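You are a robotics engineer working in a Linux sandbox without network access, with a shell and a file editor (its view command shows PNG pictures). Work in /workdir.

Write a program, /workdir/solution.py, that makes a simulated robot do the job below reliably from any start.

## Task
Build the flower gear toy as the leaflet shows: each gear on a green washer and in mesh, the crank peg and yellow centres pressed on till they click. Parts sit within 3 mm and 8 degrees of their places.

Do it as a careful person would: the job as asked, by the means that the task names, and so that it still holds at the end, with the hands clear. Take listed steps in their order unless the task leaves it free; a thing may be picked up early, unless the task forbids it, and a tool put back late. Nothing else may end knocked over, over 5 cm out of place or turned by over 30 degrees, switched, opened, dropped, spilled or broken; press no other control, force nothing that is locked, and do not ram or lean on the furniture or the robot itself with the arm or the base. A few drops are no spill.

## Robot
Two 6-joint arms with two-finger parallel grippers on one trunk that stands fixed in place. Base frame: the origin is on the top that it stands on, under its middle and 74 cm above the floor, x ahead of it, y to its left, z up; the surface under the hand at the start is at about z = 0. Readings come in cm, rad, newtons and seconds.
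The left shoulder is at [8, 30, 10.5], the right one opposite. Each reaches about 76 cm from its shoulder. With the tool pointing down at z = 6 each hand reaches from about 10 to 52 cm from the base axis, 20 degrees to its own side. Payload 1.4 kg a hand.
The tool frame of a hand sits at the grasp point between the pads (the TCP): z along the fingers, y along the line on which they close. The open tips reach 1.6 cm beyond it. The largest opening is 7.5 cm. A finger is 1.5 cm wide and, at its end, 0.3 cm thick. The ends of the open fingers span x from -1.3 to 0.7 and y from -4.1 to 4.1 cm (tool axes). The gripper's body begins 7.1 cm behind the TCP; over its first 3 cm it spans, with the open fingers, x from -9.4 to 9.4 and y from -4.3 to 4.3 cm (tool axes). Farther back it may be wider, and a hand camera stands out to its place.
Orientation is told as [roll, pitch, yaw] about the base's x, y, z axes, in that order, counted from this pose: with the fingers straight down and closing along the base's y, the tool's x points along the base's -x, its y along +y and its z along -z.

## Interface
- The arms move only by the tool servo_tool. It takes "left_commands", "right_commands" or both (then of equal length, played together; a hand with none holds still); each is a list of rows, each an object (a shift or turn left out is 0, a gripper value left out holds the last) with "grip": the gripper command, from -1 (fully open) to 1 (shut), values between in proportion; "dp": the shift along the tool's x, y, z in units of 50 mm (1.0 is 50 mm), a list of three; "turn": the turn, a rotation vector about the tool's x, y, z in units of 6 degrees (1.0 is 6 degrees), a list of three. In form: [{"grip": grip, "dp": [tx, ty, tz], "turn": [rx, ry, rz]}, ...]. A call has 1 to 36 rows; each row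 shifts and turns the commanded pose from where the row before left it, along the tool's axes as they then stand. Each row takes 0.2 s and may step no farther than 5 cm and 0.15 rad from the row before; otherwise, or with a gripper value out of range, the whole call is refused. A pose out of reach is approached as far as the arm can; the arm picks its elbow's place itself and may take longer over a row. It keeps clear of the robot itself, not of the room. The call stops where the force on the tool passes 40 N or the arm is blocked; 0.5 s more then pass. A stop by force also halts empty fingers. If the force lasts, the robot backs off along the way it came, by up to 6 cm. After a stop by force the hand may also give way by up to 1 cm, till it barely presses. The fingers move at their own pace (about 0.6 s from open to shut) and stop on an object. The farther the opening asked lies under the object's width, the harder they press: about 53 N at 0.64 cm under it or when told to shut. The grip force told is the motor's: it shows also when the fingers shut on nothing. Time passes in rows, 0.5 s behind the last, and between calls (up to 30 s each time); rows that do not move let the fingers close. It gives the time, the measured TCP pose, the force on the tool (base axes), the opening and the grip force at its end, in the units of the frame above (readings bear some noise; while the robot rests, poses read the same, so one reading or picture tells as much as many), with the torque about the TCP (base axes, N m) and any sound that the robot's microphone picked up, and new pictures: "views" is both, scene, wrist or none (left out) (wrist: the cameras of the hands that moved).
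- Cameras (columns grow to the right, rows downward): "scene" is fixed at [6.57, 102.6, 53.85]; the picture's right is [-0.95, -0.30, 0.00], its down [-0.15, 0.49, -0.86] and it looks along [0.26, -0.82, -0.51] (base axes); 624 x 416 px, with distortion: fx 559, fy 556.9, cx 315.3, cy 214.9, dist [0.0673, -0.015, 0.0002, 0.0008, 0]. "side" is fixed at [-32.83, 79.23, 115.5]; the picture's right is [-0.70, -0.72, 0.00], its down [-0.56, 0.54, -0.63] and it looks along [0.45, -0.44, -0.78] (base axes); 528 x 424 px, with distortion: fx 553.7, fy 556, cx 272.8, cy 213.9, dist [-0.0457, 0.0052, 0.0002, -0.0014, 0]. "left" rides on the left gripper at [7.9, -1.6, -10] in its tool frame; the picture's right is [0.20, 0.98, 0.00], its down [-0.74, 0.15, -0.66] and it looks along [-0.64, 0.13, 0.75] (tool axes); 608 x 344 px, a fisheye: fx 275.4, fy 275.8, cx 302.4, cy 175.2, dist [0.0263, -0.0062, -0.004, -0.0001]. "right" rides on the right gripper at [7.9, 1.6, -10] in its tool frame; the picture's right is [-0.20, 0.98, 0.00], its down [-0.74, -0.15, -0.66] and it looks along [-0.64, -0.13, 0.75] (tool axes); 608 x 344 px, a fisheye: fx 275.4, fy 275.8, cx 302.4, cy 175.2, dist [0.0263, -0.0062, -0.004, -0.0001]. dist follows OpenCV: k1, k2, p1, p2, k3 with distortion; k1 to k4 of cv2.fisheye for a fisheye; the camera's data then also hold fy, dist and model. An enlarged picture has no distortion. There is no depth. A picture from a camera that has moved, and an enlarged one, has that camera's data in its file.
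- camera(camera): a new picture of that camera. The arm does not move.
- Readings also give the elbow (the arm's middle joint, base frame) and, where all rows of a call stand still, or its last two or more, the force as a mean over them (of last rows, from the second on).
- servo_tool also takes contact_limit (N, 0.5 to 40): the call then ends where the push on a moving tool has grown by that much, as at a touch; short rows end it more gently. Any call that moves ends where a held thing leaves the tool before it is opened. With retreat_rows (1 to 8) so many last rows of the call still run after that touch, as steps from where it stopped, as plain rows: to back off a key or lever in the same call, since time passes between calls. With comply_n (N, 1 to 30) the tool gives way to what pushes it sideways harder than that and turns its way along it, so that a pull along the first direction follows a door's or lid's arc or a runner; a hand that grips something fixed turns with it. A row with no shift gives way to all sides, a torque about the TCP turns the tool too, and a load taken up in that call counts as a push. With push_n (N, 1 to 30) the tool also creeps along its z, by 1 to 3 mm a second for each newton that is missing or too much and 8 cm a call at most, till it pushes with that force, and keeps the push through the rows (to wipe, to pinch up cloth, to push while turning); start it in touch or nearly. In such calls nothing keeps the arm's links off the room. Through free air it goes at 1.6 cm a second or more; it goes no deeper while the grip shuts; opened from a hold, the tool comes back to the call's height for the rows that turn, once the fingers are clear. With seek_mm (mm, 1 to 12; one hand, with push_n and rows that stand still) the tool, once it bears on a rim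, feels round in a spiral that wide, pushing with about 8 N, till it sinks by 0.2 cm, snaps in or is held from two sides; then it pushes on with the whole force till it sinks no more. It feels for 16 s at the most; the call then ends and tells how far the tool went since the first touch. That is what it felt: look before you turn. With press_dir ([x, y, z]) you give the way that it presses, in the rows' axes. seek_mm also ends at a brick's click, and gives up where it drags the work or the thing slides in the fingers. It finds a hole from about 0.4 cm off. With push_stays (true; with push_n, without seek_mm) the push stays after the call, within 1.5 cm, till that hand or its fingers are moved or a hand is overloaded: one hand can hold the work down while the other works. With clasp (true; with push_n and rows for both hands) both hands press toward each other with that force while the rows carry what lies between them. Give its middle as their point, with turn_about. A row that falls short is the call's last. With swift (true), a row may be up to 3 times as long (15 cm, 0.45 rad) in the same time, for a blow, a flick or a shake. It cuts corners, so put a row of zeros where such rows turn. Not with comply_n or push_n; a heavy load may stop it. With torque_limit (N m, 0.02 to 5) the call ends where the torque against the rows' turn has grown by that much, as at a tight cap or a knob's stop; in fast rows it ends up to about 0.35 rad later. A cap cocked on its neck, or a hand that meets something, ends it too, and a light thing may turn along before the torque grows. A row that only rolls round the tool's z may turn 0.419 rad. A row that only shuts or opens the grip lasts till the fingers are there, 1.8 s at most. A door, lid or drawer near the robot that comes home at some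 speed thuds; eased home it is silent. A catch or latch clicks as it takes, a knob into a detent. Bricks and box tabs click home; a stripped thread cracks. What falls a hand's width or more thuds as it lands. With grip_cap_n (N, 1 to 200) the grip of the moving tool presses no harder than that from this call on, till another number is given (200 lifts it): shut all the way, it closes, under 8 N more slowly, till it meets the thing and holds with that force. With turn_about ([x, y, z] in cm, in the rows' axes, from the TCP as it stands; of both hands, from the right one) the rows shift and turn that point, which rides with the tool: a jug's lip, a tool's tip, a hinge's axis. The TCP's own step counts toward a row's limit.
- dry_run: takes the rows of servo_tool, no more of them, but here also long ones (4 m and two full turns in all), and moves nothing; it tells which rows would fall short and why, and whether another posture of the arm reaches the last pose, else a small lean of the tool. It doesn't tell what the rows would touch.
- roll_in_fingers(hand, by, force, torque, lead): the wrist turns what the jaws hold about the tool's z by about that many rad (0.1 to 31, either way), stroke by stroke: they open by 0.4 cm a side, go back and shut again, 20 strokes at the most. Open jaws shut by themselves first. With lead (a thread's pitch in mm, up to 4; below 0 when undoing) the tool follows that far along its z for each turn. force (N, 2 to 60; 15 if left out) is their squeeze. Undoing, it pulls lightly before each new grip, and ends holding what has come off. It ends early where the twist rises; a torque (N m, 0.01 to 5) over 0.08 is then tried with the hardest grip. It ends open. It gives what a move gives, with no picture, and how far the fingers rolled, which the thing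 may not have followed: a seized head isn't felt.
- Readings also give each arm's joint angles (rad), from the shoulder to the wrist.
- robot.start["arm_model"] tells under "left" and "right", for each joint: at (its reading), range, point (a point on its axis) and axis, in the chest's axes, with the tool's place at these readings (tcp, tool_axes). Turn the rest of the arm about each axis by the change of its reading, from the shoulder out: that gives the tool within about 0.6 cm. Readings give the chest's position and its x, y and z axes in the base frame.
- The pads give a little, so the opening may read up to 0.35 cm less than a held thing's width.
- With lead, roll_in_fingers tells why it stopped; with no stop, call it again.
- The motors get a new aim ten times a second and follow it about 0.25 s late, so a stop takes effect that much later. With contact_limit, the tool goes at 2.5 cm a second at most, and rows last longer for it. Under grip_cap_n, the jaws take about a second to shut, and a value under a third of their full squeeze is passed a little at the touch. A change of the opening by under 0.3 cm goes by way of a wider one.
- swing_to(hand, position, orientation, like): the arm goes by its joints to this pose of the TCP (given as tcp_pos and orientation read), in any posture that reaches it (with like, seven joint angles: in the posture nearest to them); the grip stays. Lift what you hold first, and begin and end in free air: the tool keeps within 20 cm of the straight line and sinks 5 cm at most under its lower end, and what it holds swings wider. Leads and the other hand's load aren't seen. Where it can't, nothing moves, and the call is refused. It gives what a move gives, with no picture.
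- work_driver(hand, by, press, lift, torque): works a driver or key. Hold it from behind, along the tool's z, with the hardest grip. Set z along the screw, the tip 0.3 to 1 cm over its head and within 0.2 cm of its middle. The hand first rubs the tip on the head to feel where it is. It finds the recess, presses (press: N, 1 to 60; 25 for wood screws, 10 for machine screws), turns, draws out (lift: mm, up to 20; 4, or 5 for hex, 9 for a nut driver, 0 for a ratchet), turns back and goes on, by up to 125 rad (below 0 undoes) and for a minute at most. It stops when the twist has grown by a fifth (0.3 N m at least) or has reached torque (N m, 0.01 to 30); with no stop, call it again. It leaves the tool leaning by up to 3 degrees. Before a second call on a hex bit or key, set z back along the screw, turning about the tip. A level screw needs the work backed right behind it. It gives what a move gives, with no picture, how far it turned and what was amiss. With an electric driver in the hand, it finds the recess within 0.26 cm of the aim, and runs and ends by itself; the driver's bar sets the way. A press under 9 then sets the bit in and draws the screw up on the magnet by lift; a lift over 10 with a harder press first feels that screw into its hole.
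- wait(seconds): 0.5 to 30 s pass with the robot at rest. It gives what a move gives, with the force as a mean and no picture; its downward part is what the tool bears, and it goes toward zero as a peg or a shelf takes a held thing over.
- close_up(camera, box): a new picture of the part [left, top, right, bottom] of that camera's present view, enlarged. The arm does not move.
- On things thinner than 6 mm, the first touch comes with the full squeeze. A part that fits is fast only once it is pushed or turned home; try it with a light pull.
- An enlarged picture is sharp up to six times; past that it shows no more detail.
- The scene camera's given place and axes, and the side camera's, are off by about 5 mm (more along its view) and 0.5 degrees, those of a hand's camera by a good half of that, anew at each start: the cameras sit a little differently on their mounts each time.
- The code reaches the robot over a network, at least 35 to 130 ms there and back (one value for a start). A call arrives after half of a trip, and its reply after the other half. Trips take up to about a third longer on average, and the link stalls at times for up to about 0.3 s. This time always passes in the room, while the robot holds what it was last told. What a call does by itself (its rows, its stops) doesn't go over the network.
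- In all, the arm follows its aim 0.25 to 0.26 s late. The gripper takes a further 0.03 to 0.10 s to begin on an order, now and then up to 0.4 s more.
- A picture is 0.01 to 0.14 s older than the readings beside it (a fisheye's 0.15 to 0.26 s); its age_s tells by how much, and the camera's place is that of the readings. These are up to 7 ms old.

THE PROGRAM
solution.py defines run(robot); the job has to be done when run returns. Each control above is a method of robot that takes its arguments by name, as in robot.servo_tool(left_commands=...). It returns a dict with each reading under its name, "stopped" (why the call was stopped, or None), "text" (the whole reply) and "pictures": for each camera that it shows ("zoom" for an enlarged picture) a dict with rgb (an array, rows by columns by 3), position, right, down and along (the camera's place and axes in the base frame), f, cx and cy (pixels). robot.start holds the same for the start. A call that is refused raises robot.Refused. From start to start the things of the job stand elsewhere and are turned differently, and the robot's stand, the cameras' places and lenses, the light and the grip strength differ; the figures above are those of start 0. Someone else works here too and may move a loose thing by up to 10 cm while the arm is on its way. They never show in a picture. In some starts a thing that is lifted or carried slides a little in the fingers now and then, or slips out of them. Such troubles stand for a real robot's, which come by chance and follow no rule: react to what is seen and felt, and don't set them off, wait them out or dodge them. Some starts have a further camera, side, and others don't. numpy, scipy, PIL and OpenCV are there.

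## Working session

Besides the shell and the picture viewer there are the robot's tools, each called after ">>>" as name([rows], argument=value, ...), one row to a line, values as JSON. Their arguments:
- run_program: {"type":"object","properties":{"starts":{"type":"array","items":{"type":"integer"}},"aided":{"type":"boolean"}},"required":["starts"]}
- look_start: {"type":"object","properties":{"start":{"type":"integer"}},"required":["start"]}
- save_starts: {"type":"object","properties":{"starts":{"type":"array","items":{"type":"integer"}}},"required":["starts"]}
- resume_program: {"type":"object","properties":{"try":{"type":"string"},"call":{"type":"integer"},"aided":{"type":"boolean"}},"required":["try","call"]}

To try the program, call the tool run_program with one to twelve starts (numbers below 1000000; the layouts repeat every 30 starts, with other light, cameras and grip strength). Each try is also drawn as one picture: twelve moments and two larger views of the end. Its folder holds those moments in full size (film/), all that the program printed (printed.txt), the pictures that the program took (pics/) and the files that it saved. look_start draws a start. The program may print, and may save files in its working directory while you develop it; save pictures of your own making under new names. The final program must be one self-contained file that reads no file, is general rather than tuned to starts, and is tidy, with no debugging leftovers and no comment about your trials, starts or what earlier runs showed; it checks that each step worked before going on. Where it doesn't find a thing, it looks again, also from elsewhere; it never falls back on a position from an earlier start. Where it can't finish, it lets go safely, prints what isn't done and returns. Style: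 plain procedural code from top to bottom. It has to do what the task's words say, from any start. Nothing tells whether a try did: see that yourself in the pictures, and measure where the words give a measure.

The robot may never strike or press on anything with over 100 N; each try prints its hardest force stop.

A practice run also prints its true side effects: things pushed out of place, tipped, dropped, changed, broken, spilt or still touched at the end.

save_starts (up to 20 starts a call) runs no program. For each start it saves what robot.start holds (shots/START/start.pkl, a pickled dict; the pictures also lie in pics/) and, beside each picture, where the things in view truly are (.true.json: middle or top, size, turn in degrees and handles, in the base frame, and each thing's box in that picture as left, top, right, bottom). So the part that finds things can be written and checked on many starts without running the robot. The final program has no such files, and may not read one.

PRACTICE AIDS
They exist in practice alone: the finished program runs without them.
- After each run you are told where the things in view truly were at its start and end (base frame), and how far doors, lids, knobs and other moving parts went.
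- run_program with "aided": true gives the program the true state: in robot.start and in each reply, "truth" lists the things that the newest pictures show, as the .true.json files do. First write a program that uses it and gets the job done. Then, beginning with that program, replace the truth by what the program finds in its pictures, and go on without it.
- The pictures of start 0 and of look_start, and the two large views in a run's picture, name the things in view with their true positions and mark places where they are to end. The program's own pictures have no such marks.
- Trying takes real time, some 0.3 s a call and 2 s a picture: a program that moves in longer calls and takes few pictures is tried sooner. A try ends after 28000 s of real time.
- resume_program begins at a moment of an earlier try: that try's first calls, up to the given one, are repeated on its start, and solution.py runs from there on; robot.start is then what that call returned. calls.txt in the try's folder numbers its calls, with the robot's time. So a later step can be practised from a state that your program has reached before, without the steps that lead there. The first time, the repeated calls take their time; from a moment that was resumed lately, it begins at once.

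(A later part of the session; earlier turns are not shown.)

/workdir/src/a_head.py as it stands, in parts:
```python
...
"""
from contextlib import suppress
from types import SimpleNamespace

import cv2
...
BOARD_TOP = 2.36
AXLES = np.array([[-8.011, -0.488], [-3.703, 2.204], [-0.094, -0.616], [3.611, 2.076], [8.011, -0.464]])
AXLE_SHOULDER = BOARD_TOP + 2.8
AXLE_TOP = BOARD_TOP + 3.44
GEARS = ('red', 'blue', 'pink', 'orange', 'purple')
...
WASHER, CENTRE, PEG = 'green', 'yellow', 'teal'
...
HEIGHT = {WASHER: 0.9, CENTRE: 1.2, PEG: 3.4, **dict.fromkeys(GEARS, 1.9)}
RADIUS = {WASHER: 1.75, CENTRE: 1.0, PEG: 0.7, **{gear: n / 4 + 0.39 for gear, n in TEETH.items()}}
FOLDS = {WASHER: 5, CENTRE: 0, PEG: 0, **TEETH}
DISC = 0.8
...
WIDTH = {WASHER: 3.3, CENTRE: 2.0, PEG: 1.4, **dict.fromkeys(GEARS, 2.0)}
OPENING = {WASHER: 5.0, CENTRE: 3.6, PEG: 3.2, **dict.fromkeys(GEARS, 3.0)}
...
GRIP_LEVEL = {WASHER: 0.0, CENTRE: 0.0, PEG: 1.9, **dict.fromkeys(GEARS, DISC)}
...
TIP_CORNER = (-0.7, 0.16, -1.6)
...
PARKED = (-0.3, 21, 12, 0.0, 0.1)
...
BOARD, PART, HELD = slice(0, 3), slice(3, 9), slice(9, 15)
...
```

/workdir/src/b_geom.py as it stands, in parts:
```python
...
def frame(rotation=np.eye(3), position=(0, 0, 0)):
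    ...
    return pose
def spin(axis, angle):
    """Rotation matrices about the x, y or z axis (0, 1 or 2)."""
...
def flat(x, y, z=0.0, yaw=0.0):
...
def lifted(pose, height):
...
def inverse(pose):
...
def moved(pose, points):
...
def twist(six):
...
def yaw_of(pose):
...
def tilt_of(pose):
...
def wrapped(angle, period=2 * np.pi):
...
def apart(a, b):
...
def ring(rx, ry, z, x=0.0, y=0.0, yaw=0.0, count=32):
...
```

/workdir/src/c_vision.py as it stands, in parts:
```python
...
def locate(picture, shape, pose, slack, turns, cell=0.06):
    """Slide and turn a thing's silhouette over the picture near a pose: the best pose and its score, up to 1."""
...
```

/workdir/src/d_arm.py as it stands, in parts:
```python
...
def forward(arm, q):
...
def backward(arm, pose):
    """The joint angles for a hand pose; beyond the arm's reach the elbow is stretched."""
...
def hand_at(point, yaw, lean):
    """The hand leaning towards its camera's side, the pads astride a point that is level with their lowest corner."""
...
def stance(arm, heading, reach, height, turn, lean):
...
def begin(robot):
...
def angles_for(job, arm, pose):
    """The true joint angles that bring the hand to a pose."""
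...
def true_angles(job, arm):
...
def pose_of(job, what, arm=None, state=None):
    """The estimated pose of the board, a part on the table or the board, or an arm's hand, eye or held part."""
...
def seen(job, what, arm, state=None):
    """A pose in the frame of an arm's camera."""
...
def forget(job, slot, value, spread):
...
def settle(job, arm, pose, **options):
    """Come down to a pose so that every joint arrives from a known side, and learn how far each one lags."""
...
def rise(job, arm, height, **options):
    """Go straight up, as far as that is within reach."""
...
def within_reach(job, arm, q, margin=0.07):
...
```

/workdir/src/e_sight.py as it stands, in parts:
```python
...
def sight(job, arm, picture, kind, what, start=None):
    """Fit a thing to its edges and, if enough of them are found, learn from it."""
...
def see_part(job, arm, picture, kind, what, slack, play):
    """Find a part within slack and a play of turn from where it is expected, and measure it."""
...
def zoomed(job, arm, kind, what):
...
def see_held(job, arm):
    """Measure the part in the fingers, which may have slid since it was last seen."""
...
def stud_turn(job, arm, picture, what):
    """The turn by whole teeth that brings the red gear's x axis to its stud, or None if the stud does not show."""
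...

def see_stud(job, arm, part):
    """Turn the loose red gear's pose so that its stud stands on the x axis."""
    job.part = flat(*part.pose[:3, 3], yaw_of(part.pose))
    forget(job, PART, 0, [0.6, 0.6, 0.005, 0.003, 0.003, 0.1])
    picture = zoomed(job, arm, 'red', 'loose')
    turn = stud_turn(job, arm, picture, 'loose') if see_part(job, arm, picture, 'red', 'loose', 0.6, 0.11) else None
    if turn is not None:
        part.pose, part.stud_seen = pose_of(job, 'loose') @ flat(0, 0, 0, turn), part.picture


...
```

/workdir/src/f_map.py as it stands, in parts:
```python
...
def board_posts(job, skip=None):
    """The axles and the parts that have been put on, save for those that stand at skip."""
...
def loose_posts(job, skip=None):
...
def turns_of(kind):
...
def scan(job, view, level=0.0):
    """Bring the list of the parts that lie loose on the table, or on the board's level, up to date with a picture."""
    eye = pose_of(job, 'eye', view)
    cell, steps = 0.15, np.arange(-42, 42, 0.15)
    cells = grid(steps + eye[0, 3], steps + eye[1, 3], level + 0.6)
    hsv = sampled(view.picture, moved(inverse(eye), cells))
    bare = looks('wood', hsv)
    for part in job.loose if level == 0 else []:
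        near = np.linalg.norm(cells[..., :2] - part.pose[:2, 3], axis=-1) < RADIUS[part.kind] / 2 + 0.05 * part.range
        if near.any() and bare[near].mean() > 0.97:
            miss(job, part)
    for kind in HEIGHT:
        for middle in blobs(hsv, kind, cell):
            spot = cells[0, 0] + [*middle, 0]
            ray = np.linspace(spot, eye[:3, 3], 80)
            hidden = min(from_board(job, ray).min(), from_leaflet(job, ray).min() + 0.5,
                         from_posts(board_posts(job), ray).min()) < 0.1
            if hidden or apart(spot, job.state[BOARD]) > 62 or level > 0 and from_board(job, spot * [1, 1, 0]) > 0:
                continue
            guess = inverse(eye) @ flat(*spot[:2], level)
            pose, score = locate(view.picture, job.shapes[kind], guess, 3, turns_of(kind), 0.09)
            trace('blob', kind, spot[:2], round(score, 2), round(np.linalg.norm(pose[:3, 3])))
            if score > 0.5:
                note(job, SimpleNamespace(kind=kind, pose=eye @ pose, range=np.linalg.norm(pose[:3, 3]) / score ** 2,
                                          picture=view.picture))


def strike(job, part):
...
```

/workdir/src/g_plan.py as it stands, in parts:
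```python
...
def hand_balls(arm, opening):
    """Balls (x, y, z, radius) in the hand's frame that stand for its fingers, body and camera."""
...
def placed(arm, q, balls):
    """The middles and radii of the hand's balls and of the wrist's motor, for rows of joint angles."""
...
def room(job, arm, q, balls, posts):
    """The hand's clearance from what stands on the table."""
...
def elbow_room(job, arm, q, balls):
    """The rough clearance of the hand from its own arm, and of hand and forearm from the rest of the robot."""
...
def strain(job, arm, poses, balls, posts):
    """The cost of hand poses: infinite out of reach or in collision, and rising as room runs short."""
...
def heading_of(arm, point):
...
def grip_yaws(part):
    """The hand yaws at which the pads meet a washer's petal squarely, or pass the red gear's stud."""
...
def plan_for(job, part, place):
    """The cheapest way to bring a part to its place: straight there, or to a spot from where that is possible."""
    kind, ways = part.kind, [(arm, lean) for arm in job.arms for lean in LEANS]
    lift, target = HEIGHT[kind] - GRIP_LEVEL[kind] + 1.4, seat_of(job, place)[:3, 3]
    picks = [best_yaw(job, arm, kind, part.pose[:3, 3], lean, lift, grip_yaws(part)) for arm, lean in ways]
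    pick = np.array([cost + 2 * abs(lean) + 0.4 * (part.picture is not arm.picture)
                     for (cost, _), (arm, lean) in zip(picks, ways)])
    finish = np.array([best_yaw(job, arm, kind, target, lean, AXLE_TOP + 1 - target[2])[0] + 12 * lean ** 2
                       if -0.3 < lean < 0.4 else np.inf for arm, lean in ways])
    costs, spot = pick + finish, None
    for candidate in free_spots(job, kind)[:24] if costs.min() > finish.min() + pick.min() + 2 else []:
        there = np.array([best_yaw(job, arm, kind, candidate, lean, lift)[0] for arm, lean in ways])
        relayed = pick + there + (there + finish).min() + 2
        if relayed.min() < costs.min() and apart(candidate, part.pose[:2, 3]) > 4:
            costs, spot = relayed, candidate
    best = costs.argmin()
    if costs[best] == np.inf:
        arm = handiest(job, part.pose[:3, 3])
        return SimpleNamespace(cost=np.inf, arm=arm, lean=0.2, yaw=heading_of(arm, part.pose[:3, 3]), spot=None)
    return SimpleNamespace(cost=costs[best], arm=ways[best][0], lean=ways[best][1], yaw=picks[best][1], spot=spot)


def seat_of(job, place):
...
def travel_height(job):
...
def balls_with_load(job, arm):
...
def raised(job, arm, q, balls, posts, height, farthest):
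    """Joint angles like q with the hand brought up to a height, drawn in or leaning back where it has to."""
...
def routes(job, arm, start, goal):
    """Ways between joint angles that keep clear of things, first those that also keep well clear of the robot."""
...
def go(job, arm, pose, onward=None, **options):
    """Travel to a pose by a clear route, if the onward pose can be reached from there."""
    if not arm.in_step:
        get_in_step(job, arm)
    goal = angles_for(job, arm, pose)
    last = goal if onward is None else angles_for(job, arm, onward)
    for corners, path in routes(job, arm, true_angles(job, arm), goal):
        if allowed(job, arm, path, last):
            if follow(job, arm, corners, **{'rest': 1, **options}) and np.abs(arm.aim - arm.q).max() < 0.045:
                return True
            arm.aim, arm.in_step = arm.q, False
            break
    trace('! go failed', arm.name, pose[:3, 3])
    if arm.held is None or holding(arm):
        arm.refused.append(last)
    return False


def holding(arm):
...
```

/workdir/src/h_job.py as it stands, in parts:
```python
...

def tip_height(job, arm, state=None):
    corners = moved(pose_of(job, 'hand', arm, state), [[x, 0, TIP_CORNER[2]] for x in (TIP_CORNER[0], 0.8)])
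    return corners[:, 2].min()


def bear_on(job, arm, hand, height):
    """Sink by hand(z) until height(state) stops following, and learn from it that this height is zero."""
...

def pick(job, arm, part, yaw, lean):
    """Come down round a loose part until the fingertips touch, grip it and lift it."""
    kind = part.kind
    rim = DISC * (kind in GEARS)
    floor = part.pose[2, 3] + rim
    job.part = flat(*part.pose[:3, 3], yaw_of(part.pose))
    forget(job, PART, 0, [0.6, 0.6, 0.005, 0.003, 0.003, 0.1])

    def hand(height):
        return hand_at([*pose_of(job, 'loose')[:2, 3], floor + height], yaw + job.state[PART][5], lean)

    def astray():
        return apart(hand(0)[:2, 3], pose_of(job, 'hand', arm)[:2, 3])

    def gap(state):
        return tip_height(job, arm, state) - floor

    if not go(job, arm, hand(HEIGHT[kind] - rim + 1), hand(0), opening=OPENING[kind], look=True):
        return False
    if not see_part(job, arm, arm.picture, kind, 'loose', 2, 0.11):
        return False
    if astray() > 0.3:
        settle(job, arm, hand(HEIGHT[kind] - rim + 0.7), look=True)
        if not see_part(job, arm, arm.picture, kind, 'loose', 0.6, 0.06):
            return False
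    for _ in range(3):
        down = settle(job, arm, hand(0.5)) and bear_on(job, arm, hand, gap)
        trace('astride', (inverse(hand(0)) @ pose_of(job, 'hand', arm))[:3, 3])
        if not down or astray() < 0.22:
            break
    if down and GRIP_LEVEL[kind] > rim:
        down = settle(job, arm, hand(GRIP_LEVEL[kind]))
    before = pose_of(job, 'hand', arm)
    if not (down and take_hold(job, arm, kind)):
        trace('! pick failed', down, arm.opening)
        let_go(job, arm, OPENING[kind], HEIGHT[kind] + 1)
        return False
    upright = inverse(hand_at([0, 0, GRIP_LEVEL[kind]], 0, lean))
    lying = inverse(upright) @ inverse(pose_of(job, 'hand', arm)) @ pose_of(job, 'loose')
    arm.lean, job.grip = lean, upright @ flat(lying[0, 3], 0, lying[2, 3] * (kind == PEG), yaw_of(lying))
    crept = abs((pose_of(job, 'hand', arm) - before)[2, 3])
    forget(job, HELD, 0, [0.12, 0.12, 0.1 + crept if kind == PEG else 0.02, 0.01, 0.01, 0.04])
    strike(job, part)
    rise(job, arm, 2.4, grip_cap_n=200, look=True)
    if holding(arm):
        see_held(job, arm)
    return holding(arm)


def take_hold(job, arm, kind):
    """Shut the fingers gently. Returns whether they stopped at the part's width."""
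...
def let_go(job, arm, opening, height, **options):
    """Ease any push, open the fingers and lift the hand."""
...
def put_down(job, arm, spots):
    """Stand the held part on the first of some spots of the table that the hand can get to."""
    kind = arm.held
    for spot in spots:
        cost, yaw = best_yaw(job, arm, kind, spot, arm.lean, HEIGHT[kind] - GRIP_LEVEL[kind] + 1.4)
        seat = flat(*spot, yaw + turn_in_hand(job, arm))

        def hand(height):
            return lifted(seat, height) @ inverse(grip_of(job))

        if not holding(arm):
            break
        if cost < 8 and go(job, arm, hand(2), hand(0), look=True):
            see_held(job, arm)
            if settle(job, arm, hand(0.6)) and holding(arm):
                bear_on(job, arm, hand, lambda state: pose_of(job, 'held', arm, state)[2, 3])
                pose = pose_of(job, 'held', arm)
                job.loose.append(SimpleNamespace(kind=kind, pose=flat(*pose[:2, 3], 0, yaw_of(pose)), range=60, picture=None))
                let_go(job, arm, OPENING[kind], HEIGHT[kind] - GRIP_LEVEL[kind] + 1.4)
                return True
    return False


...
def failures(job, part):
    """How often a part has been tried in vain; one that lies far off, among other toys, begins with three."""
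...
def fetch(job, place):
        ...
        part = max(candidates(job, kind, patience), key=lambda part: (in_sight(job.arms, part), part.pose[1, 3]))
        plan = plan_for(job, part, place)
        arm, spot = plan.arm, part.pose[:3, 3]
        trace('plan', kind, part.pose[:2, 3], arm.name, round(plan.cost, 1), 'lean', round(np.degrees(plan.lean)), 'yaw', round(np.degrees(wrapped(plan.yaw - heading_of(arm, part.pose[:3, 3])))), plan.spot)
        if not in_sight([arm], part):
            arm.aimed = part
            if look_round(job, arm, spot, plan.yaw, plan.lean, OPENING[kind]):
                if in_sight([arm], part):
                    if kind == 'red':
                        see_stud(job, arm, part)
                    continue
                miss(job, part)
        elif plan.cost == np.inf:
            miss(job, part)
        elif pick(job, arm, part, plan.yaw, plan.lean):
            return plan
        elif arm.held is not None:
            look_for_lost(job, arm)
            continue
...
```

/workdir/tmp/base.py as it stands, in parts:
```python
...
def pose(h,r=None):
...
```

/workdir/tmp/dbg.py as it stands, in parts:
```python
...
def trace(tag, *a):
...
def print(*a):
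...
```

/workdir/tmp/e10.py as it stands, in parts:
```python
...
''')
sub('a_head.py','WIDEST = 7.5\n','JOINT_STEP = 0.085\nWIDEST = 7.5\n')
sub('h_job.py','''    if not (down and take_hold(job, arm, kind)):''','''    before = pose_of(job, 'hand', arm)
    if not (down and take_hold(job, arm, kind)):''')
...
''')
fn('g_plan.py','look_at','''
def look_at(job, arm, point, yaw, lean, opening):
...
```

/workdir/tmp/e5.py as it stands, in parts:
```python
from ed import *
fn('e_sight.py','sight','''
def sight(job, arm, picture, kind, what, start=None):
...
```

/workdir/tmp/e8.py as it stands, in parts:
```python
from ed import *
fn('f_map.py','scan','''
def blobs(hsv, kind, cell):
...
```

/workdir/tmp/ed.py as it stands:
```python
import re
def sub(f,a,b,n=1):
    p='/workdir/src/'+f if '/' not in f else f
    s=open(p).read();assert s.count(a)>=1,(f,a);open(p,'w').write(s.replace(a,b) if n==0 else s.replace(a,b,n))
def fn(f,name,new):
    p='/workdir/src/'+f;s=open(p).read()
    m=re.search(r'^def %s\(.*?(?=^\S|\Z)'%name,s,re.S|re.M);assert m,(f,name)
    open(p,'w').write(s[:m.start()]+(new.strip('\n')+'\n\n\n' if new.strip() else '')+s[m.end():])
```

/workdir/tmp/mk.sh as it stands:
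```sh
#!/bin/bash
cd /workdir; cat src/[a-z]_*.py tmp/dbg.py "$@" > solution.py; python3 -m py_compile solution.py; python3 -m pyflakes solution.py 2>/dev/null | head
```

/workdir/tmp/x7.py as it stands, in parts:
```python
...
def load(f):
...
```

```bash
cd /workdir/tmp && python3 - <<'E'
from ed import *
fn('e_sight.py','see_stud','''
def propped(pose):
    return tilt_of(pose) > 0.07


def expect_loose(job, pose):
    """Begin to estimate a loose part, which lies flat unless its pose is clearly tilted."""
    job.part = pose if propped(pose) else flat(*pose[:3, 3], yaw_of(pose))
    forget(job, PART, 0, [0.6, 0.6, 0.6, 0.1, 0.1, 0.1] if propped(pose) else [0.6, 0.6, 0.005, 0.003, 0.003, 0.1])


def see_lie(job, arm, part):
    """Look closely at how a loose part lies, flat or propped on something, and where the red gear has its stud."""
    kind = part.kind
    expect_loose(job, part.pose)
    picture = zoomed(job, arm, kind, 'loose')
    if not see_part(job, arm, picture, kind, 'loose', 0.6, 0.11):
        guess, finds = seen(job, 'loose', arm), []
        eye = inverse(guess)[:3, 3]
        for tilt in [*ring(0.2, 0.2, 0, count=6), *ring(0.42, 0.42, 0, count=10)]:
            tilted = guess @ twist([*eye * RADIUS[kind] * np.linalg.norm(tilt) / eye[2], *tilt])
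            finds.append(locate(picture, job.shapes[kind], tilted, 1, turns_of(kind), 0.09))
        expect_loose(job, pose_of(job, 'eye', arm) @ max(finds, key=lambda find: find[1])[0])
        if not (sight(job, arm, picture, kind, 'loose') and propped(pose_of(job, 'loose'))):
            return
        trace('propped', kind, pose_of(job, 'loose')[:3, 3], np.degrees(tilt_of(pose_of(job, 'loose'))))
    part.pose = pose_of(job, 'loose')
    turn = stud_turn(job, arm, picture, 'loose') if kind == 'red' else None
    if turn is not None:
        part.pose, part.stud_seen = part.pose @ flat(0, 0, 0, turn), part.picture
''')
sub('f_map.py',"""            spot = cells[0, 0] + [*middle, 0]
""","""            spot = cells[0, 0] + [*middle, 0]
            spot += (eye[:3, 3] - spot) * max(HEIGHT[kind] / 2 - 1, 0) / (eye[2, 3] - spot[2])
""")
fn('g_plan.py','best_yaw','''
def best_yaw(job, arm, kind, point, lean, lift, yaws=None, slant=np.eye(3)):
    """The cheapest hand yaw, and its cost, for holding a part at a point and some way above it."""
    heading = heading_of(arm, point)
    yaws = heading + np.radians(np.arange(-110, 111, 10)) if yaws is None else np.array(yaws)
    posts = board_posts(job, point) + loose_posts(job, point)
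    poses = frame(slant, point) @ hand_at([0, 0, GRIP_LEVEL[kind]], yaws, lean)
    cost = 0.3 * wrapped(yaws - heading) ** 2
    for height, opening in ((0, WIDTH[kind]), (0, OPENING[kind]), (lift, OPENING[kind])):
        cost += strain(job, arm, lifted(poses, height + 0.4 * (point[2] > 1)), hand_balls(arm, opening), posts) / 2
    return cost.min(), yaws[cost.argmin()]
''')
sub('g_plan.py',"""    picks = [best_yaw(job, arm, kind, part.pose[:3, 3], lean, lift, grip_yaws(part)) for arm, lean in ways]
""","""    slant = part.pose[:3, :3] @ spin(2, -yaw_of(part.pose))
    picks = [best_yaw(job, arm, kind, part.pose[:3, 3], lean, lift, grip_yaws(part), slant) for arm, lean in ways]
""")
sub('g_plan.py',"    costs, spot = pick + finish, None\n","    costs, spot = pick + finish + 20 * propped(part.pose), None\n")
fn('h_job.py','tip_height','''
def tips_over_part(job, arm, state):
    """How high the fingertips stand over the foot of the loose part."""
    hand = inverse(pose_of(job, 'loose', arm, state)) @ pose_of(job, 'hand', arm, state)
    return moved(hand, [[x, 0, TIP_CORNER[2]] for x in (TIP_CORNER[0], 0.8)])[:, 2].min()
''')
fn('h_job.py','pick','''
def pick(job, arm, part, yaw, lean):
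    """Come down round a loose part, until the fingertips touch if they can, grip it and lift it."""
    kind = part.kind
    rim, level = DISC * (kind in GEARS), GRIP_LEVEL[kind] + 0.2 * propped(part.pose)
    expect_loose(job, part.pose)

    def hand(height):
        return pose_of(job, 'loose') @ hand_at([0, 0, rim + height], yaw - yaw_of(part.pose), lean)

    def astray():
        local = inverse(pose_of(job, 'loose'))
        return apart((local @ hand(0))[:2, 3], (local @ pose_of(job, 'hand', arm))[:2, 3])

    if not go(job, arm, hand(HEIGHT[kind] - rim + 1), hand(0), opening=OPENING[kind], look=True):
        return False
    if not see_part(job, arm, arm.picture, kind, 'loose', 2, 0.11):
        return False
    if astray() > 0.3:
        settle(job, arm, hand(HEIGHT[kind] - rim + 0.7), look=True)
        if not see_part(job, arm, arm.picture, kind, 'loose', 0.6, 0.06):
            return False
    posts = board_posts(job) + loose_posts(job, part.pose[:2, 3])
    cramped = room(job, arm, angles_for(job, arm, hand(0)[None]), hand_balls(arm, OPENING[kind]), posts)[0] < 0.5
    feel = not (propped(part.pose) or cramped and kind == PEG)
    for _ in range(3):
        down = settle(job, arm, hand(0.5 if feel else level - rim))
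        if down and feel:
            down = bear_on(job, arm, hand, lambda state: tips_over_part(job, arm, state) - rim)
        trace('astride', feel, (inverse(hand(0)) @ pose_of(job, 'hand', arm))[:3, 3])
        if not down or astray() < 0.22:
            break
    if down and feel and level > rim:
        down = settle(job, arm, hand(level))
    before = pose_of(job, 'hand', arm)
    if not (down and take_hold(job, arm, kind)):
        trace('! pick failed', down, arm.opening)
        let_go(job, arm, OPENING[kind], HEIGHT[kind] + 1)
        return False
    upright = inverse(hand_at([0, 0, GRIP_LEVEL[kind]], 0, lean))
    lying = inverse(upright) @ inverse(pose_of(job, 'hand', arm)) @ pose_of(job, 'loose')
    on_floor = feel and kind != PEG
    arm.lean, job.grip = lean, upright @ flat(lying[0, 3], 0, 0 if on_floor else lying[2, 3], yaw_of(lying))
    depth = 0.02 if on_floor else (0.1 if feel else 0.2) + abs((pose_of(job, 'hand', arm) - before)[2, 3])
    tilt = 0.06 if propped(part.pose) else 0.01
    forget(job, HELD, 0, [0.12, 0.12, depth, tilt, tilt, 0.04])
    strike(job, part)
    rise(job, arm, 2.4, grip_cap_n=200, look=True)
    if holding(arm):
        see_held(job, arm)
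    return holding(arm)
''')
sub('h_job.py',"""                    if kind == 'red':
                        see_stud(job, arm, part)
""","""                    if kind == 'red' or FOLDS[kind] and (job.dropped or failures(job, part)):
                        see_lie(job, arm, part)
""")
E
cat > rt.py <<'E'
from tr import *
import json,time
np.set_printoptions(precision=2,suppress=True)
class R: pass
def setup(n):
    r=R();r.start=pickle.load(open('/workdir/shots/%d/start.pkl'%n,'rb'));job=begin(r)
    return job
if __name__=='__main__':
    j=json.load(open('/workdir/shots/10/pics/000_scene.true.json'));print(type(j),str(j)[:400])
E
python3 rt.py; head -30 pl.py
```

```text
<class 'dict'> {'time_s': 0.0, 'things': [{'name': 'gear board', 'centre': [22.0, 1.0, 2.9], 'size': [26.0, 13.2, 5.8], 'yaw': -90.0, 'tilt': 0, 'foot_top_z': [0.0, 5.8], 'box': [254, 225, 372, 307]}, {'name': 'leaf washer', 'centre': [13.7, -24.9, 0.5], 'size': [3.3, 3.4, 0.9], 'yaw': -7.0, 'tilt': 0, 'foot_top_z': [0.0, 0.9], 'box': [408, 226, 420, 235]}, {'name': 'petal gear', 'centre': [16.4, 25.0, 1.0], 'si
from off import *
import time
for n in range(30):
    job=setup(n);out=[]
    for part in job.loose:
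        best=min((best_yaw(job,a,part.kind,part.pose[:3,3],l,2.5,grip_yaws(part))[0]+2*abs(l),a.name,round(np.degrees(l))) for a in job.arms for l in LEANS)
        if best[0]>1: out.append((part.kind,part.pose[:2,3].round(0).tolist(),round(best[0],1),best[1][0],best[2]))
    print(n,len(job.loose),str(out).replace('np.float64',''))
```

```bash
cd /workdir/tmp && cat off.py && cat > rt.py <<'E'
from off import *
import sys
def count(job,arm,a,b):
    out=[]
    for corners,path in routes(job,arm,a,b):
        return round(elbow_room(job,arm,path,balls_with_load(job,arm)).min(),1)
    return None
for n in range(int(sys.argv[1]),30,2):
    job=setup(n);out=[]
    for part in list(job.loose):
        kind=part.kind
        z={WASHER:BOARD_TOP,CENTRE:AXLE_SHOULDER}.get(kind,BOARD_TOP+.9)
        place=SimpleNamespace(kind=kind,pose=flat(*AXLES[GEARS.index(kind) if kind in GEARS else 2],z))
        plan=plan_for(job,part,place);arm=plan.arm
        if plan.cost==np.inf: out.append((kind,'inf'));continue
        hand=lambda h:hand_at(part.pose[:3,3]+[0,0,GRIP_LEVEL[kind]+h],plan.yaw,plan.lean)
        arm.held=None;arm.opening=OPENING[kind]
        r0=count(job,arm,backward(arm,stance(arm,*PARKED)),angles_for(job,arm,hand(HEIGHT[kind]-GRIP_LEVEL[kind]+1)))
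        arm.held=kind;arm.opening=WIDTH[kind];arm.lean=plan.lean;job.grip=inverse(hand_at([0,0,GRIP_LEVEL[kind]],0,plan.lean));job.state[HELD]=0
        keep=job.loose;strike(job,part)
        t=plan.spot+[0,0,2] if plan.spot is not None else seat_of(job,place)[:3,3]+[0,0,AXLE_TOP-z+.8]
        yaw=best_yaw(job,arm,kind,t-[0,0,2],plan.lean,2)[1]
        r1=count(job,arm,angles_for(job,arm,hand(2.4)),angles_for(job,arm,hand_at(t+[0,0,GRIP_LEVEL[kind]],yaw,plan.lean)))
        job.loose=keep;arm.held=None
        if r0 is None or r1 is None or min(r0,r1)<0.3: out.append((kind,part.pose[:2,3].round(0).tolist(),arm.name[0],round(plan.cost,1),r0,r1))
    print(n,str(out).replace('np.float64',''),flush=True)
E
(timeout 560 python3 rt.py 0 > r0.txt 2>&1 & timeout 560 python3 rt.py 1 > r1.txt 2>&1; wait); cat r0.txt r1.txt | sort -n | grep -v '\[\]$'; cat r0.txt r1.txt | wc -l
```

```text
from tr import *
import json
np.set_printoptions(precision=2,suppress=True,linewidth=200)
def things(n):
    T={}
    for f in glob.glob('/workdir/shots/%d/pics/*.true.json'%n):
        for t in json.load(open(f))['things']: T[(t['name'],tuple(t['centre']))]=t
    return list(T.values())
def setup(n):
    job=begin(SimpleNamespace(start=pickle.load(open('/workdir/shots/%d/start.pkl'%n,'rb'))))
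    job.wood=np.ones((len(MAP_Y),len(MAP_X)),bool)
    for t in things(n):
        x,y,_=t['centre'];yaw=np.radians(t['yaw'])
        if t['name']=='gear board': job.state[BOARD]=[x,y,yaw]
        elif 'washer' in t['name']: k=WASHER
        elif 'centre' in t['name']: k=CENTRE
        elif 'peg' in t['name']: k=PEG
        elif 'petal' in t['name']: k='purple' if t['size'][0]>6.3 else 'pink' if t['size'][0]>5.3 else 'blue'
        else: 
            k=None
            if 'leaflet' in t['name']: job.lt=t
            continue
        if t['name']!='gear board': job.loose.append(SimpleNamespace(kind=k,pose=flat(x,y,0,yaw),range=20,picture=0))
    return job
if __name__=='__main__':
    job=setup(19)
    part=min(job.loose,key=lambda p:apart(p.pose[:2,3],(-3.9,-21.8)))
    for arm in job.arms:
        for lean in LEANS:
            c,y=best_yaw(job,arm,WASHER,part.pose[:3,3],lean,2.3,grip_yaws(part))
            print(arm.name,round(np.degrees(lean)),round(c,2),round(np.degrees(wrapped(y-heading_of(arm,part.pose[:3,3])))))
    place=SimpleNamespace(kind=WASHER,pose=flat(*AXLES[0],BOARD_TOP))
    for i in range(5):
        place.pose=flat(*AXLES[i],BOARD_TOP);p=plan_for(job,part,place);print(seat_of(job,place)[:2,3],p.arm.name,p.cost,p.lean,p.spot)
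    print([t for t in things(19) if 'washer' not in t['name'] and 'gear' not in t['name'] and 'centre' not in t['name']])
5 [('purple', [3.0, -15.0], 'r', (1.1), (1.0), (-0.5))]
10 [('green', [2.0, -18.0], 'l', (3.7), (0.7), (0.0))]
22 [('purple', [9.0, 45.0], 'l', (0.6), (1.5), (-0.0))]
24 [('purple', [7.0, 15.0], 'l', (1.3), (0.8), (-1.2))]
26 [('green', [13.0, -38.0], 'r', (4.5), (-0.2), (-0.3))]
30
```

```bash
cd /workdir/tmp && cat > rt2.py <<'E'
from off import *
import itertools
cases=[(10,(1.75,-17.35),1,44,-26,(39,-30)),(5,(3,-15),None,0,0,None),(10,(2,-18),None,0,0,None),(22,(9,45),None,0,0,None),(24,(7,15),None,0,0,None),(26,(13,-38),None,0,0,None),(19,(-3.9,-21.8),None,0,0,None),(10,(13.4,-24.9),1,-26,-26,(24,-18))]
for n,xy,ai,yw,ln,spot in cases:
    job=setup(n);part=min(job.loose,key=lambda p:apart(p.pose[:2,3],xy));kind=part.kind
    z={WASHER:BOARD_TOP,CENTRE:AXLE_SHOULDER}.get(kind,BOARD_TOP+.9)
    place=SimpleNamespace(kind=kind,pose=flat(*AXLES[GEARS.index(kind) if kind in GEARS else 2],z))
    plan=plan_for(job,part,place)
    if ai is not None: plan=SimpleNamespace(arm=job.arms[ai],yaw=heading_of(job.arms[ai],xy)+np.radians(yw),lean=np.radians(ln),spot=np.array([*spot,0.]))
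    arm=plan.arm
    hand=lambda h:hand_at(part.pose[:3,3]+[0,0,GRIP_LEVEL[kind]+h],plan.yaw,plan.lean)
    arm.held=kind;arm.opening=WIDTH[kind];arm.lean=plan.lean;job.grip=inverse(hand_at([0,0,GRIP_LEVEL[kind]],0,plan.lean));job.state[HELD]=0;strike(job,part)
    t=plan.spot+[0,0,2] if plan.spot is not None else seat_of(job,place)[:3,3]+[0,0,AXLE_TOP-z+.8]
    yaw=best_yaw(job,arm,kind,t-[0,0,2],plan.lean,2)[1]
    a,b=angles_for(job,arm,hand(2.4)),angles_for(job,arm,hand_at(t+[0,0,GRIP_LEVEL[kind]],yaw,plan.lean))
    balls,posts=balls_with_load(job,arm),board_posts(job)+loose_posts(job)
    def ev(route):
        path=np.vstack([np.linspace(a,b,2+int(np.abs(b-a).max()/0.03)) for a,b in zip(route,route[1:])])
        return room(job,arm,path,balls,posts).min().round(1),elbow_room(job,arm,path,balls).min().round(1)
    print(n,xy,arm.name,'lean',round(np.degrees(plan.lean)),'ends',ev([a,a]),ev([b,b]),'now',[round(float(elbow_room(job,arm,p,balls).min()),1) for c,p in routes(job,arm,a,b)][:2])
    res=[]
    for first,share,reach,lean in itertools.product((0,1),(0,0.25,0.5),(17,22,27),(0,)):
        h=a[0]+share*(b[0]-a[0])
        for turn in ('keep',0):
            yawh=h if turn==0 else h+wrapped(plan.yaw-a[0])
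            via=backward(arm,hand_at(arm.base+[reach*np.cos(h),reach*np.sin(h),travel_height(job)+2],yawh,plan.lean if turn=='keep' else 0))
            r=[a]+[raised(job,arm,a,balls,posts,travel_height(job),99)]*first+[via,raised(job,arm,b,balls,posts,travel_height(job),99),b]
            th,ro=ev(r)
            if th>0.6: res.append((float(ro),first,share,reach,turn))
    print('    ',sorted(res,key=lambda r:-r[0])[:7])
E
python3 rt2.py | sed 's/np.float64//g'
```

```text
10 (1.75, -17.35) right lean -26 ends ((4.2), (-0.0)) ((2.6), (14.0)) now []
     [(-3.4, 0, 0, 17, 0), (-3.4, 1, 0, 17, 0), (-3.9, 1, 0.25, 17, 0), (-4.4, 1, 0.5, 17, 0), (-4.7, 0, 0.25, 17, 0), (-5.0, 1, 0.25, 22, 'keep'), (-5.1, 0, 0.5, 27, 'keep')]
5 (3, -15) right lean 0 ends ((6.5), (-0.5)) ((0.8), (11.4)) now [-0.5, -0.5]
     [(-0.5, 0, 0, 17, 'keep'), (-0.5, 0, 0, 17, 0), (-0.5, 0, 0, 22, 'keep'), (-0.5, 0, 0, 22, 0), (-0.5, 0, 0.25, 17, 'keep'), (-0.5, 0, 0.25, 17, 0), (-0.5, 0, 0.25, 22, 'keep')]
10 (2, -18) left lean 0 ends ((4.0), (0.0)) ((0.8), (11.7)) now [0.0, 0.0]
     [(0.0, 0, 0.25, 22, 0), (0.0, 0, 0.25, 27, 0), (0.0, 0, 0.5, 17, 0), (0.0, 0, 0.5, 22, 0), (-0.0, 0, 0.5, 27, 0), (0.0, 1, 0.25, 22, 0), (0.0, 1, 0.25, 27, 0)]
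22 (9, 45) left lean 0 ends ((9.0), (-0.0)) ((0.8), (11.4)) now [-0.0, -0.0]
     [(-0.0, 0, 0, 17, 'keep'), (-0.0, 0, 0, 17, 0), (-0.0, 0, 0, 22, 'keep'), (-0.0, 0, 0, 22, 0), (-0.0, 0, 0, 27, 'keep'), (-0.0, 0, 0, 27, 0), (-0.0, 0, 0.25, 17, 'keep')]
24 (7, 15) left lean 0 ends ((7.2), (-1.2)) ((0.8), (11.7)) now [-1.2, -1.2]
     [(-1.2, 0, 0, 17, 'keep'), (-1.2, 0, 0, 17, 0), (-1.2, 0, 0, 22, 'keep'), (-1.2, 0, 0, 22, 0), (-1.2, 0, 0, 27, 'keep'), (-1.2, 0, 0, 27, 0), (-1.2, 0, 0.25, 17, 'keep')]
26 (13, -38) right lean 0 ends ((6.1), (-0.3)) ((0.8), (9.8)) now [-0.3, -0.3]
     [(-0.3, 0, 0, 17, 'keep'), (-0.3, 0, 0, 17, 0), (-0.3, 0, 0, 22, 'keep'), (-0.3, 0, 0, 22, 0), (-0.3, 0, 0, 27, 'keep'), (-0.3, 0, 0, 27, 0), (-0.3, 0, 0.25, 17, 'keep')]
19 (-3.9, -21.8) right lean 0 ends ((6.7), (1.9)) ((0.8), (8.6)) now [1.9, 1.9]
     [(1.8, 1, 0.5, 17, 'keep'), (1.2, 1, 0.5, 17, 0), (0.9, 0, 0.5, 17, 'keep'), (0.7, 1, 0.25, 17, 'keep'), (0.3, 0, 0.5, 17, 0), (0.1, 0, 0.25, 17, 'keep'), (0.1, 1, 0.5, 22, 'keep')]
10 (13.4, -24.9) right lean -26 ends ((3.2), (1.0)) ((1.5), (12.0)) now [1.0, 1.0]
     [(1.0, 0, 0, 17, 'keep'), (1.0, 0, 0, 17, 0), (1.0, 0, 0, 22, 'keep'), (1.0, 0, 0, 22, 0), (1.0, 0, 0, 27, 'keep'), (1.0, 0, 0, 27, 0), (1.0, 0, 0.25, 17, 'keep')]
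```

```bash
cd /workdir/tmp && python3 - <<'E' | sed 's/np.float64//g'
s=open('rt2.py').read()
s=s[:s.index("    res=[]")].replace("for n,xy,ai,yw,ln,spot in cases:","for n,xy,ai,yw,ln,spot in cases[:1]:")+'''
    import time
    for sd in (0.15,0.3,0.5):
      rng=np.random.default_rng(0);t0=time.time();res=[]
      ends=[raised(job,arm,q,balls,posts,travel_height(job)+2.5,22) for q in (a,b)]
      for k in range(150):
        u=rng.uniform();via=ends[0]+u*(ends[1]-ends[0])+rng.normal(0,sd,6)
        if not within_reach(job,arm,via) or placed(arm,via[None],balls)[0][0,:,2].min()<travel_height(job): continue
        th,ro=ev([a,ends[0],via,ends[1],b])
        if th>0.9: res.append(float(ro))
      print(sd,len(res),sorted(res)[::-1][:10],time.time()-t0)
'''
exec(s)
E
```

```text
10 (1.75, -17.35) right lean -26 ends ((4.2), (-0.0)) ((2.6), (14.0)) now []
0.15 59 [-0.0, -0.0, -0.0, -0.0, -0.0, -0.0, -0.0, -0.0, -0.0, -0.1] 3.0566136837005615
0.3 46 [-0.0, -0.0, -0.0, -0.0, -0.0, -0.0, -0.0, -0.0, -0.0, -0.0] 2.3272950649261475
0.5 41 [-0.0, -0.0, -0.0, -0.0, -0.0, -0.0, -0.0, -0.0, -0.0, -0.0] 2.19608736038208
```

```bash
cd /workdir/tmp && python3 - <<'E'
from ed import *
fn('g_plan.py','routes','''
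def waypoints(job, arm, start, goal, balls, posts):
    """Choices of waypoints between joint angles: none, up and over at several heights and reaches, then detours."""
    if np.linalg.norm((forward(arm, goal) - forward(arm, start))[:3, 3]) < 12:
        yield []
    for above, farthest in [(0, 99), (2.5, 99), (0, 40), (2.5, 30), (7, 22), (7, 16), (2.5, 22)]:
        first, last = (raised(job, arm, q, balls, posts, travel_height(job) + above, farthest) for q in (start, goal))
        yield [first, last]
    for shift in np.random.default_rng(0).normal(0, 0.25, (40, 6)):
        via = (first + last) / 2 + shift
        if within_reach(job, arm, via) and placed(arm, via[None], balls)[0][0, :, 2].min() > travel_height(job):
            yield [first, via, last]


def routes(job, arm, start, goal):
    """Ways between joint angles that keep clear of things, first those that also keep well clear of the robot."""
    balls, posts, tight = balls_with_load(job, arm), board_posts(job) + loose_posts(job), []
    for between in waypoints(job, arm, start, goal, balls, posts):
        route = [start, *between, goal]
        path = np.vstack([np.linspace(a, b, 2 + int(np.abs(b - a).max() / 0.03)) for a, b in zip(route, route[1:])])
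        things, robot = room(job, arm, path, balls, posts), elbow_room(job, arm, path, balls)
        corners = [b for a, b in zip(route, route[1:]) if np.abs(b - a).max() > 0.005 or b is goal]
        if things.min() > min(things[0], things[-1], 1.1) - 0.15:
            if robot.min() > min(robot[0], robot[-1], 2.3) - 0.3:
                trace('route', len(between), things[[0, -1]], round(things.min(), 2), robot[[0, -1]], round(robot.min(), 2))
                yield corners, path
            elif robot.min() > min(robot[0], robot[-1], 0.5) - 0.8:
                tight.append((robot.min(), corners, path))
    yield from (way[1:] for way in sorted(tight, key=lambda way: -way[0]))
''')
sub('g_plan.py',"in routes(job, arm, true_angles(job, arm), goal):","in islice(routes(job, arm, true_angles(job, arm), goal), 9):")
sub('a_head.py',"from contextlib import suppress\n","from contextlib import suppress\nfrom itertools import islice\n")
s=open('rt2.py').read();s=s[:s.index("    res=[]")];exec(s)
E
cd ..; tmp/mk.sh tmp/inj.py
```

```text
10 (1.75, -17.35) right lean -26 ends (np.float64(4.2), np.float64(-0.0)) (np.float64(2.6), np.float64(14.0)) now [-0.0, -0.0]
5 (3, -15) right lean 0 ends (np.float64(6.5), np.float64(-0.5)) (np.float64(0.8), np.float64(11.4)) now [-0.5, -0.5]
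10 (2, -18) left lean 0 ends (np.float64(4.0), np.float64(0.0)) (np.float64(0.8), np.float64(11.7)) now [0.0, 0.0]
22 (9, 45) left lean 0 ends (np.float64(9.0), np.float64(-0.0)) (np.float64(0.8), np.float64(11.4)) now [-0.0, -0.0]
24 (7, 15) left lean 0 ends (np.float64(7.2), np.float64(-1.2)) (np.float64(0.8), np.float64(11.7)) now [-1.2, -1.2]
26 (13, -38) right lean 0 ends (np.float64(6.1), np.float64(-0.3)) (np.float64(0.8), np.float64(9.8)) now [-0.3, -0.3]
19 (-3.9, -21.8) right lean 0 ends (np.float64(6.7), np.float64(1.9)) (np.float64(0.8), np.float64(8.6)) now [1.9, 1.9]
10 (13.4, -24.9) right lean -26 ends (np.float64(3.2), np.float64(1.0)) (np.float64(1.5), np.float64(12.0)) now [1.0, 1.0]
```

>>> run_program(starts=[0,2,13,20], aided=true)

```text
start 0: the program ran to its end; ended at 983 s after 587 calls; force stops 0; side effects: gt centre0 is still touched; picture: runs/033_start0/film.png
truly, at the start (base frame, cm): gear board middle [41.1, 24.2, 2.9], turned -93.0 degrees; leaf washer middle [21.0, 26.6, 0.5], turned -40.0 degrees; petal gear middle [43.6, 58.9, 1.0], turned 12.0 degrees; leaf washer middle [30.8, -11.2, 0.5], turned -160.0 degrees; petal gear middle [28.5, 54.0, 1.0], turned -111.0 degrees; leaf washer middle [43.2, 6.3, 0.5], turned 22.0 degrees; petal gear middle [45.4, 44.4, 1.0], turned -40.0 degrees; leaf washer middle [32.6, -4.6, 0.5], turned 109.0 degrees; petal gear middle [29.3, 38.6, 1.0], turned 167.0 degrees; leaf washer middle [40.5, -6.5, 0.5], turned 49.0 degrees; petal gear middle [15.0, 43.2, 1.0], turned 122.0 degrees; flower centre middle [24.8, 8.7, 0.6], turned -1.0 degrees; flower centre middle [27.3, -1.5, 0.6], turned -115.0 degrees; flower centre middle [18.8, -15.5, 0.6], turned 110.0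 degrees; flower centre middle [19.1, 35.1, 0.6], turned -133.0 degrees; flower centre middle [29.2, 17.4, 0.6], turned -2.0 degrees
truly, at the end (base frame, cm): gear board middle [41.1, 24.2, 2.9], turned -93.0 degrees; leaf washer middle [41.0, 32.2, 2.8], turned -52.0 degrees; petal gear middle [41.0, 32.3, 4.2], turned -13.0 degrees; leaf washer middle [40.4, 16.2, 2.8], turned -56.0 degrees; petal gear middle [43.5, 27.8, 4.2], turned -156.0 degrees; petal gear middle [40.5, 24.4, 4.2], turned -93.0 degrees; leaf washer middle [40.4, 24.3, 2.8], turned 173.0 degrees; petal gear middle [43.0, 20.6, 4.2], turned 146.0 degrees; leaf washer middle [43.0, 20.7, 2.8], turned 76.0 degrees; petal gear middle [40.3, 16.3, 4.2], turned 14.0 degrees; flower centre middle [26.6, 6.3, 2.9], turned 2.0 degrees; flower centre middle [27.3, -1.5, 0.6], turned -115.0 degrees; flower centre middle [18.8, -15.5, 0.6], turned 110.0 degrees; flower centre middle [41.0, 32.3, 5.8], turned 145.0 degrees; flower centre middle [43.5, 27.8, 5.8], turned 26.0 degrees; crank peg middle [42.9, 31.8, 5.7], turned 77.0 degrees
!! test drop green 0.11 [36.09 -0.06  3.21] from board 11.5
!! lost green 239.3 None 0.0
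!! test drop green 0.14 [30.02 -9.88  5.65] from board 21.7
!! lost green 297.5 None 0.0
!! test drop red 0.83 [42.78 36.47  7.66] from board 0.0
!! lost red 432.5 None 0.0
!! test drop yellow 0.92 [43.39 27.81  8.83] from board 0.0
!! lost yellow 651.0 None 0.01
!! cut off

start 2: the program ran to its end; ended at 927 s after 517 calls; force stops 0; side effects: none; picture: runs/033_start2/film.png
truly, at the start (base frame, cm): gear board middle [30.9, 11.8, 2.9], turned -90.0 degrees; leaf washer middle [47.6, 18.7, 0.5], turned 15.0 degrees; petal gear middle [38.3, 49.6, 1.0], turned -107.0 degrees; leaf washer middle [32.4, -27.0, 0.5], turned 107.0 degrees; petal gear middle [11.8, 13.5, 1.0], turned 111.0 degrees; leaf washer middle [49.1, -12.7, 0.5], turned -18.0 degrees; petal gear middle [35.7, 32.3, 1.0], turned -46.0 degrees; leaf washer middle [31.2, -6.3, 0.5], turned 125.0 degrees; petal gear middle [15.0, 46.3, 1.0], turned 119.0 degrees; leaf washer middle [48.8, 5.9, 0.5], turned -19.0 degrees; petal gear middle [18.8, 32.7, 1.0], turned -25.0 degrees; flower centre middle [39.7, -9.7, 0.6], turned -39.0 degrees; flower centre middle [57.1, -4.4, 0.6], turned 104.0 degrees; flower centre middle [40.5, 22.9, 0.6], turned 150.0 degrees; flower centre middle [35.8, -14.0, 0.6], turned -150.0 degrees; flower centre middle [25.4, -22.9, 0.6], turned -60.0 degrees
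truly, at the end (base frame, cm): gear board middle [30.9, 11.8, 2.9], turned -90.0 degrees; leaf washer middle [30.4, 19.9, 2.7], turned 68.0 degrees; petal gear middle [30.4, 19.8, 4.1], turned -175.0 degrees; leaf washer middle [30.4, 3.8, 2.8], turned 175.0 degrees; petal gear middle [33.1, 15.5, 4.2], turned 142.0 degrees; leaf washer middle [33.1, 8.3, 2.8], turned 19.0 degrees; petal gear middle [30.2, 11.9, 4.2], turned -73.0 degrees; leaf washer middle [30.2, 12.0, 2.8], turned 121.0 degrees; petal gear middle [33.0, 8.2, 4.2], turned -7.0 degrees; leaf washer middle [33.1, 15.6, 2.8], turned 62.0 degrees; petal gear middle [30.5, 3.8, 4.2], turned -120.0 degrees; flower centre middle [30.3, 11.9, 5.8], turned -29.0 degrees; flower centre middle [33.1, 15.5, 5.8], turned -133.0 degrees; flower centre middle [30.3, 19.8, 5.8], turned 166.0 degrees; flower centre middle [33.0, 8.2, 5.8], turned -125.0 degrees; flower centre middle [30.5, 3.8, 5.8], turned -81.0 degrees
!! test drop green 0.18 [30.31 -5.01  7.58] from board 3.7
!! lost green 159.1 None 0.01
!! test drop green 0.83 [31.32 -1.36  7.68] from board 0.1
!! lost green 293.3 None 0.0
!! test drop purple 0.64 [31.41 20.92 10.1 ] from board 0.0
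!! lost purple 373.9 None 0.02
!! test drop yellow 0.76 [32.74  9.11  9.45] from board 0.0
!! lost yellow 737.4 None 0.0
Done: the toy is built.

start 13: the program ran to its end; ended at 841 s after 474 calls; force stops 0; side effects: none; picture: runs/033_start13/film.png
truly, at the start (base frame, cm): gear board middle [23.1, 1.7, 2.9], turned -170.0 degrees; leaf washer middle [40.1, -36.7, 0.5], turned -139.0 degrees; petal gear middle [35.8, 44.5, 1.0], turned 19.0 degrees; leaf washer middle [34.6, -18.2, 0.5], turned 45.0 degrees; petal gear middle [30.5, 28.4, 1.0], turned 72.0 degrees; leaf washer middle [17.1, -28.3, 0.5], turned 87.0 degrees; petal gear middle [50.8, 32.9, 1.0], turned 107.0 degrees; leaf washer middle [44.5, 1.7, 0.5], turned -37.0 degrees; petal gear middle [42.6, 12.5, 1.0], turned 6.0 degrees; leaf washer middle [10.3, -11.5, 0.5], turned -32.0 degrees; petal gear middle [14.5, 18.8, 1.0], turned 109.0 degrees; flower centre middle [38.2, -31.2, 0.6], turned 70.0 degrees; flower centre middle [38.9, -12.8, 0.6], turned -117.0 degrees; flower centre middle [40.2, -17.7, 0.6], turned -82.0 degrees; flower centre middle [32.7, 14.5, 0.6], turned -47.0 degrees; flower centre middle [30.3, -31.7, 0.6], turned -103.0 degrees
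truly, at the end (base frame, cm): 
!! test drop green 0.34 [ 40.08 -26.02   7.53] from board 23.8
!! lost green 267.0 None 0.01
!! test drop blue 0.17 [30.36 28.72  6.23] from board 18.7
!! lost blue 506.9 None 0.01
!! cut off

start 20: the program ran to its end; ended at 762 s after 452 calls; force stops 0; side effects: none; picture: runs/033_start20/film.png
truly, at the start (base frame, cm): gear board middle [27.8, -10.0, 2.9], turned -89.0 degrees; leaf washer middle [39.3, -46.5, 0.5], turned -150.0 degrees; petal gear middle [42.2, 21.6, 1.0], turned 47.0 degrees; leaf washer middle [12.8, -18.1, 0.5], turned -42.0 degrees; petal gear middle [4.3, 14.1, 1.0], turned -160.0 degrees; leaf washer middle [31.1, -50.4, 0.5], turned -59.0 degrees; petal gear middle [28.1, 23.4, 1.0], turned 83.0 degrees; leaf washer middle [14.1, -11.7, 0.5], turned -66.0 degrees; petal gear middle [29.4, 11.3, 1.0], turned 80.0 degrees; leaf washer middle [20.6, -37.8, 0.5], turned -62.0 degrees; petal gear middle [14.4, 7.5, 1.0], turned 116.0 degrees; flower centre middle [39.4, -23.4, 0.6], turned -108.0 degrees; flower centre middle [38.7, -32.1, 0.6], turned 120.0 degrees; flower centre middle [33.9, -40.5, 0.6], turned -133.0 degrees; flower centre middle [31.6, -36.0, 0.6], turned -164.0 degrees; flower centre middle [42.4, -9.5, 0.6], turned 138.0 degrees
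truly, at the end (base frame, cm): gear board middle [27.9, -10.0, 2.9], turned -89.0 degrees; leaf washer middle [30.0, -13.6, 2.8], turned -132.0 degrees; petal gear middle [27.3, -1.9, 4.1], turned -108.0 degrees; leaf washer middle [30.1, -6.2, 2.8], turned 11.0 degrees; petal gear middle [30.0, -6.2, 4.2], turned 87.0 degrees; leaf washer middle [27.6, -18.0, 2.8], turned 11.0 degrees; petal gear middle [27.3, -9.9, 4.2], turned 45.0 degrees; leaf washer middle [27.4, -2.0, 2.7], turned -38.0 degrees; petal gear middle [30.0, -13.6, 4.2], turned 68.0 degrees; leaf washer middle [27.3, -9.8, 2.8], turned 97.0 degrees; petal gear middle [27.5, -18.0, 4.2], turned 68.0 degrees; flower centre middle [30.0, -6.3, 5.8], turned -94.0 degrees; flower centre middle [27.3, -9.9, 5.8], turned 165.0 degrees; flower centre middle [27.5, -18.0, 5.8], turned -82.0 degrees; flower centre middle [30.0, -13.6, 5.8], turned -121.0 degrees; flower centre middle [27.3, -2.0, 5.8], turned 160.0 degrees
!! test drop green 0.57 [ 27.86 -27.75   8.07] from board 4.8
!! lost green 167.2 None 0.03
!! test drop green 0.21 [ 32.37 -47.38   7.35] from board 24.5
!! lost green 269.7 None 0.01
!! test drop pink 0.47 [32.7  12.63  9.5 ] from board 9.5
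!! lost pink 370.0 None 0.01
!! test drop yellow 0.16 [ 38.9  -32.13   6.52] from board 10.3
!! lost yellow 660.3 None 0.01
Done: the toy is built.
```

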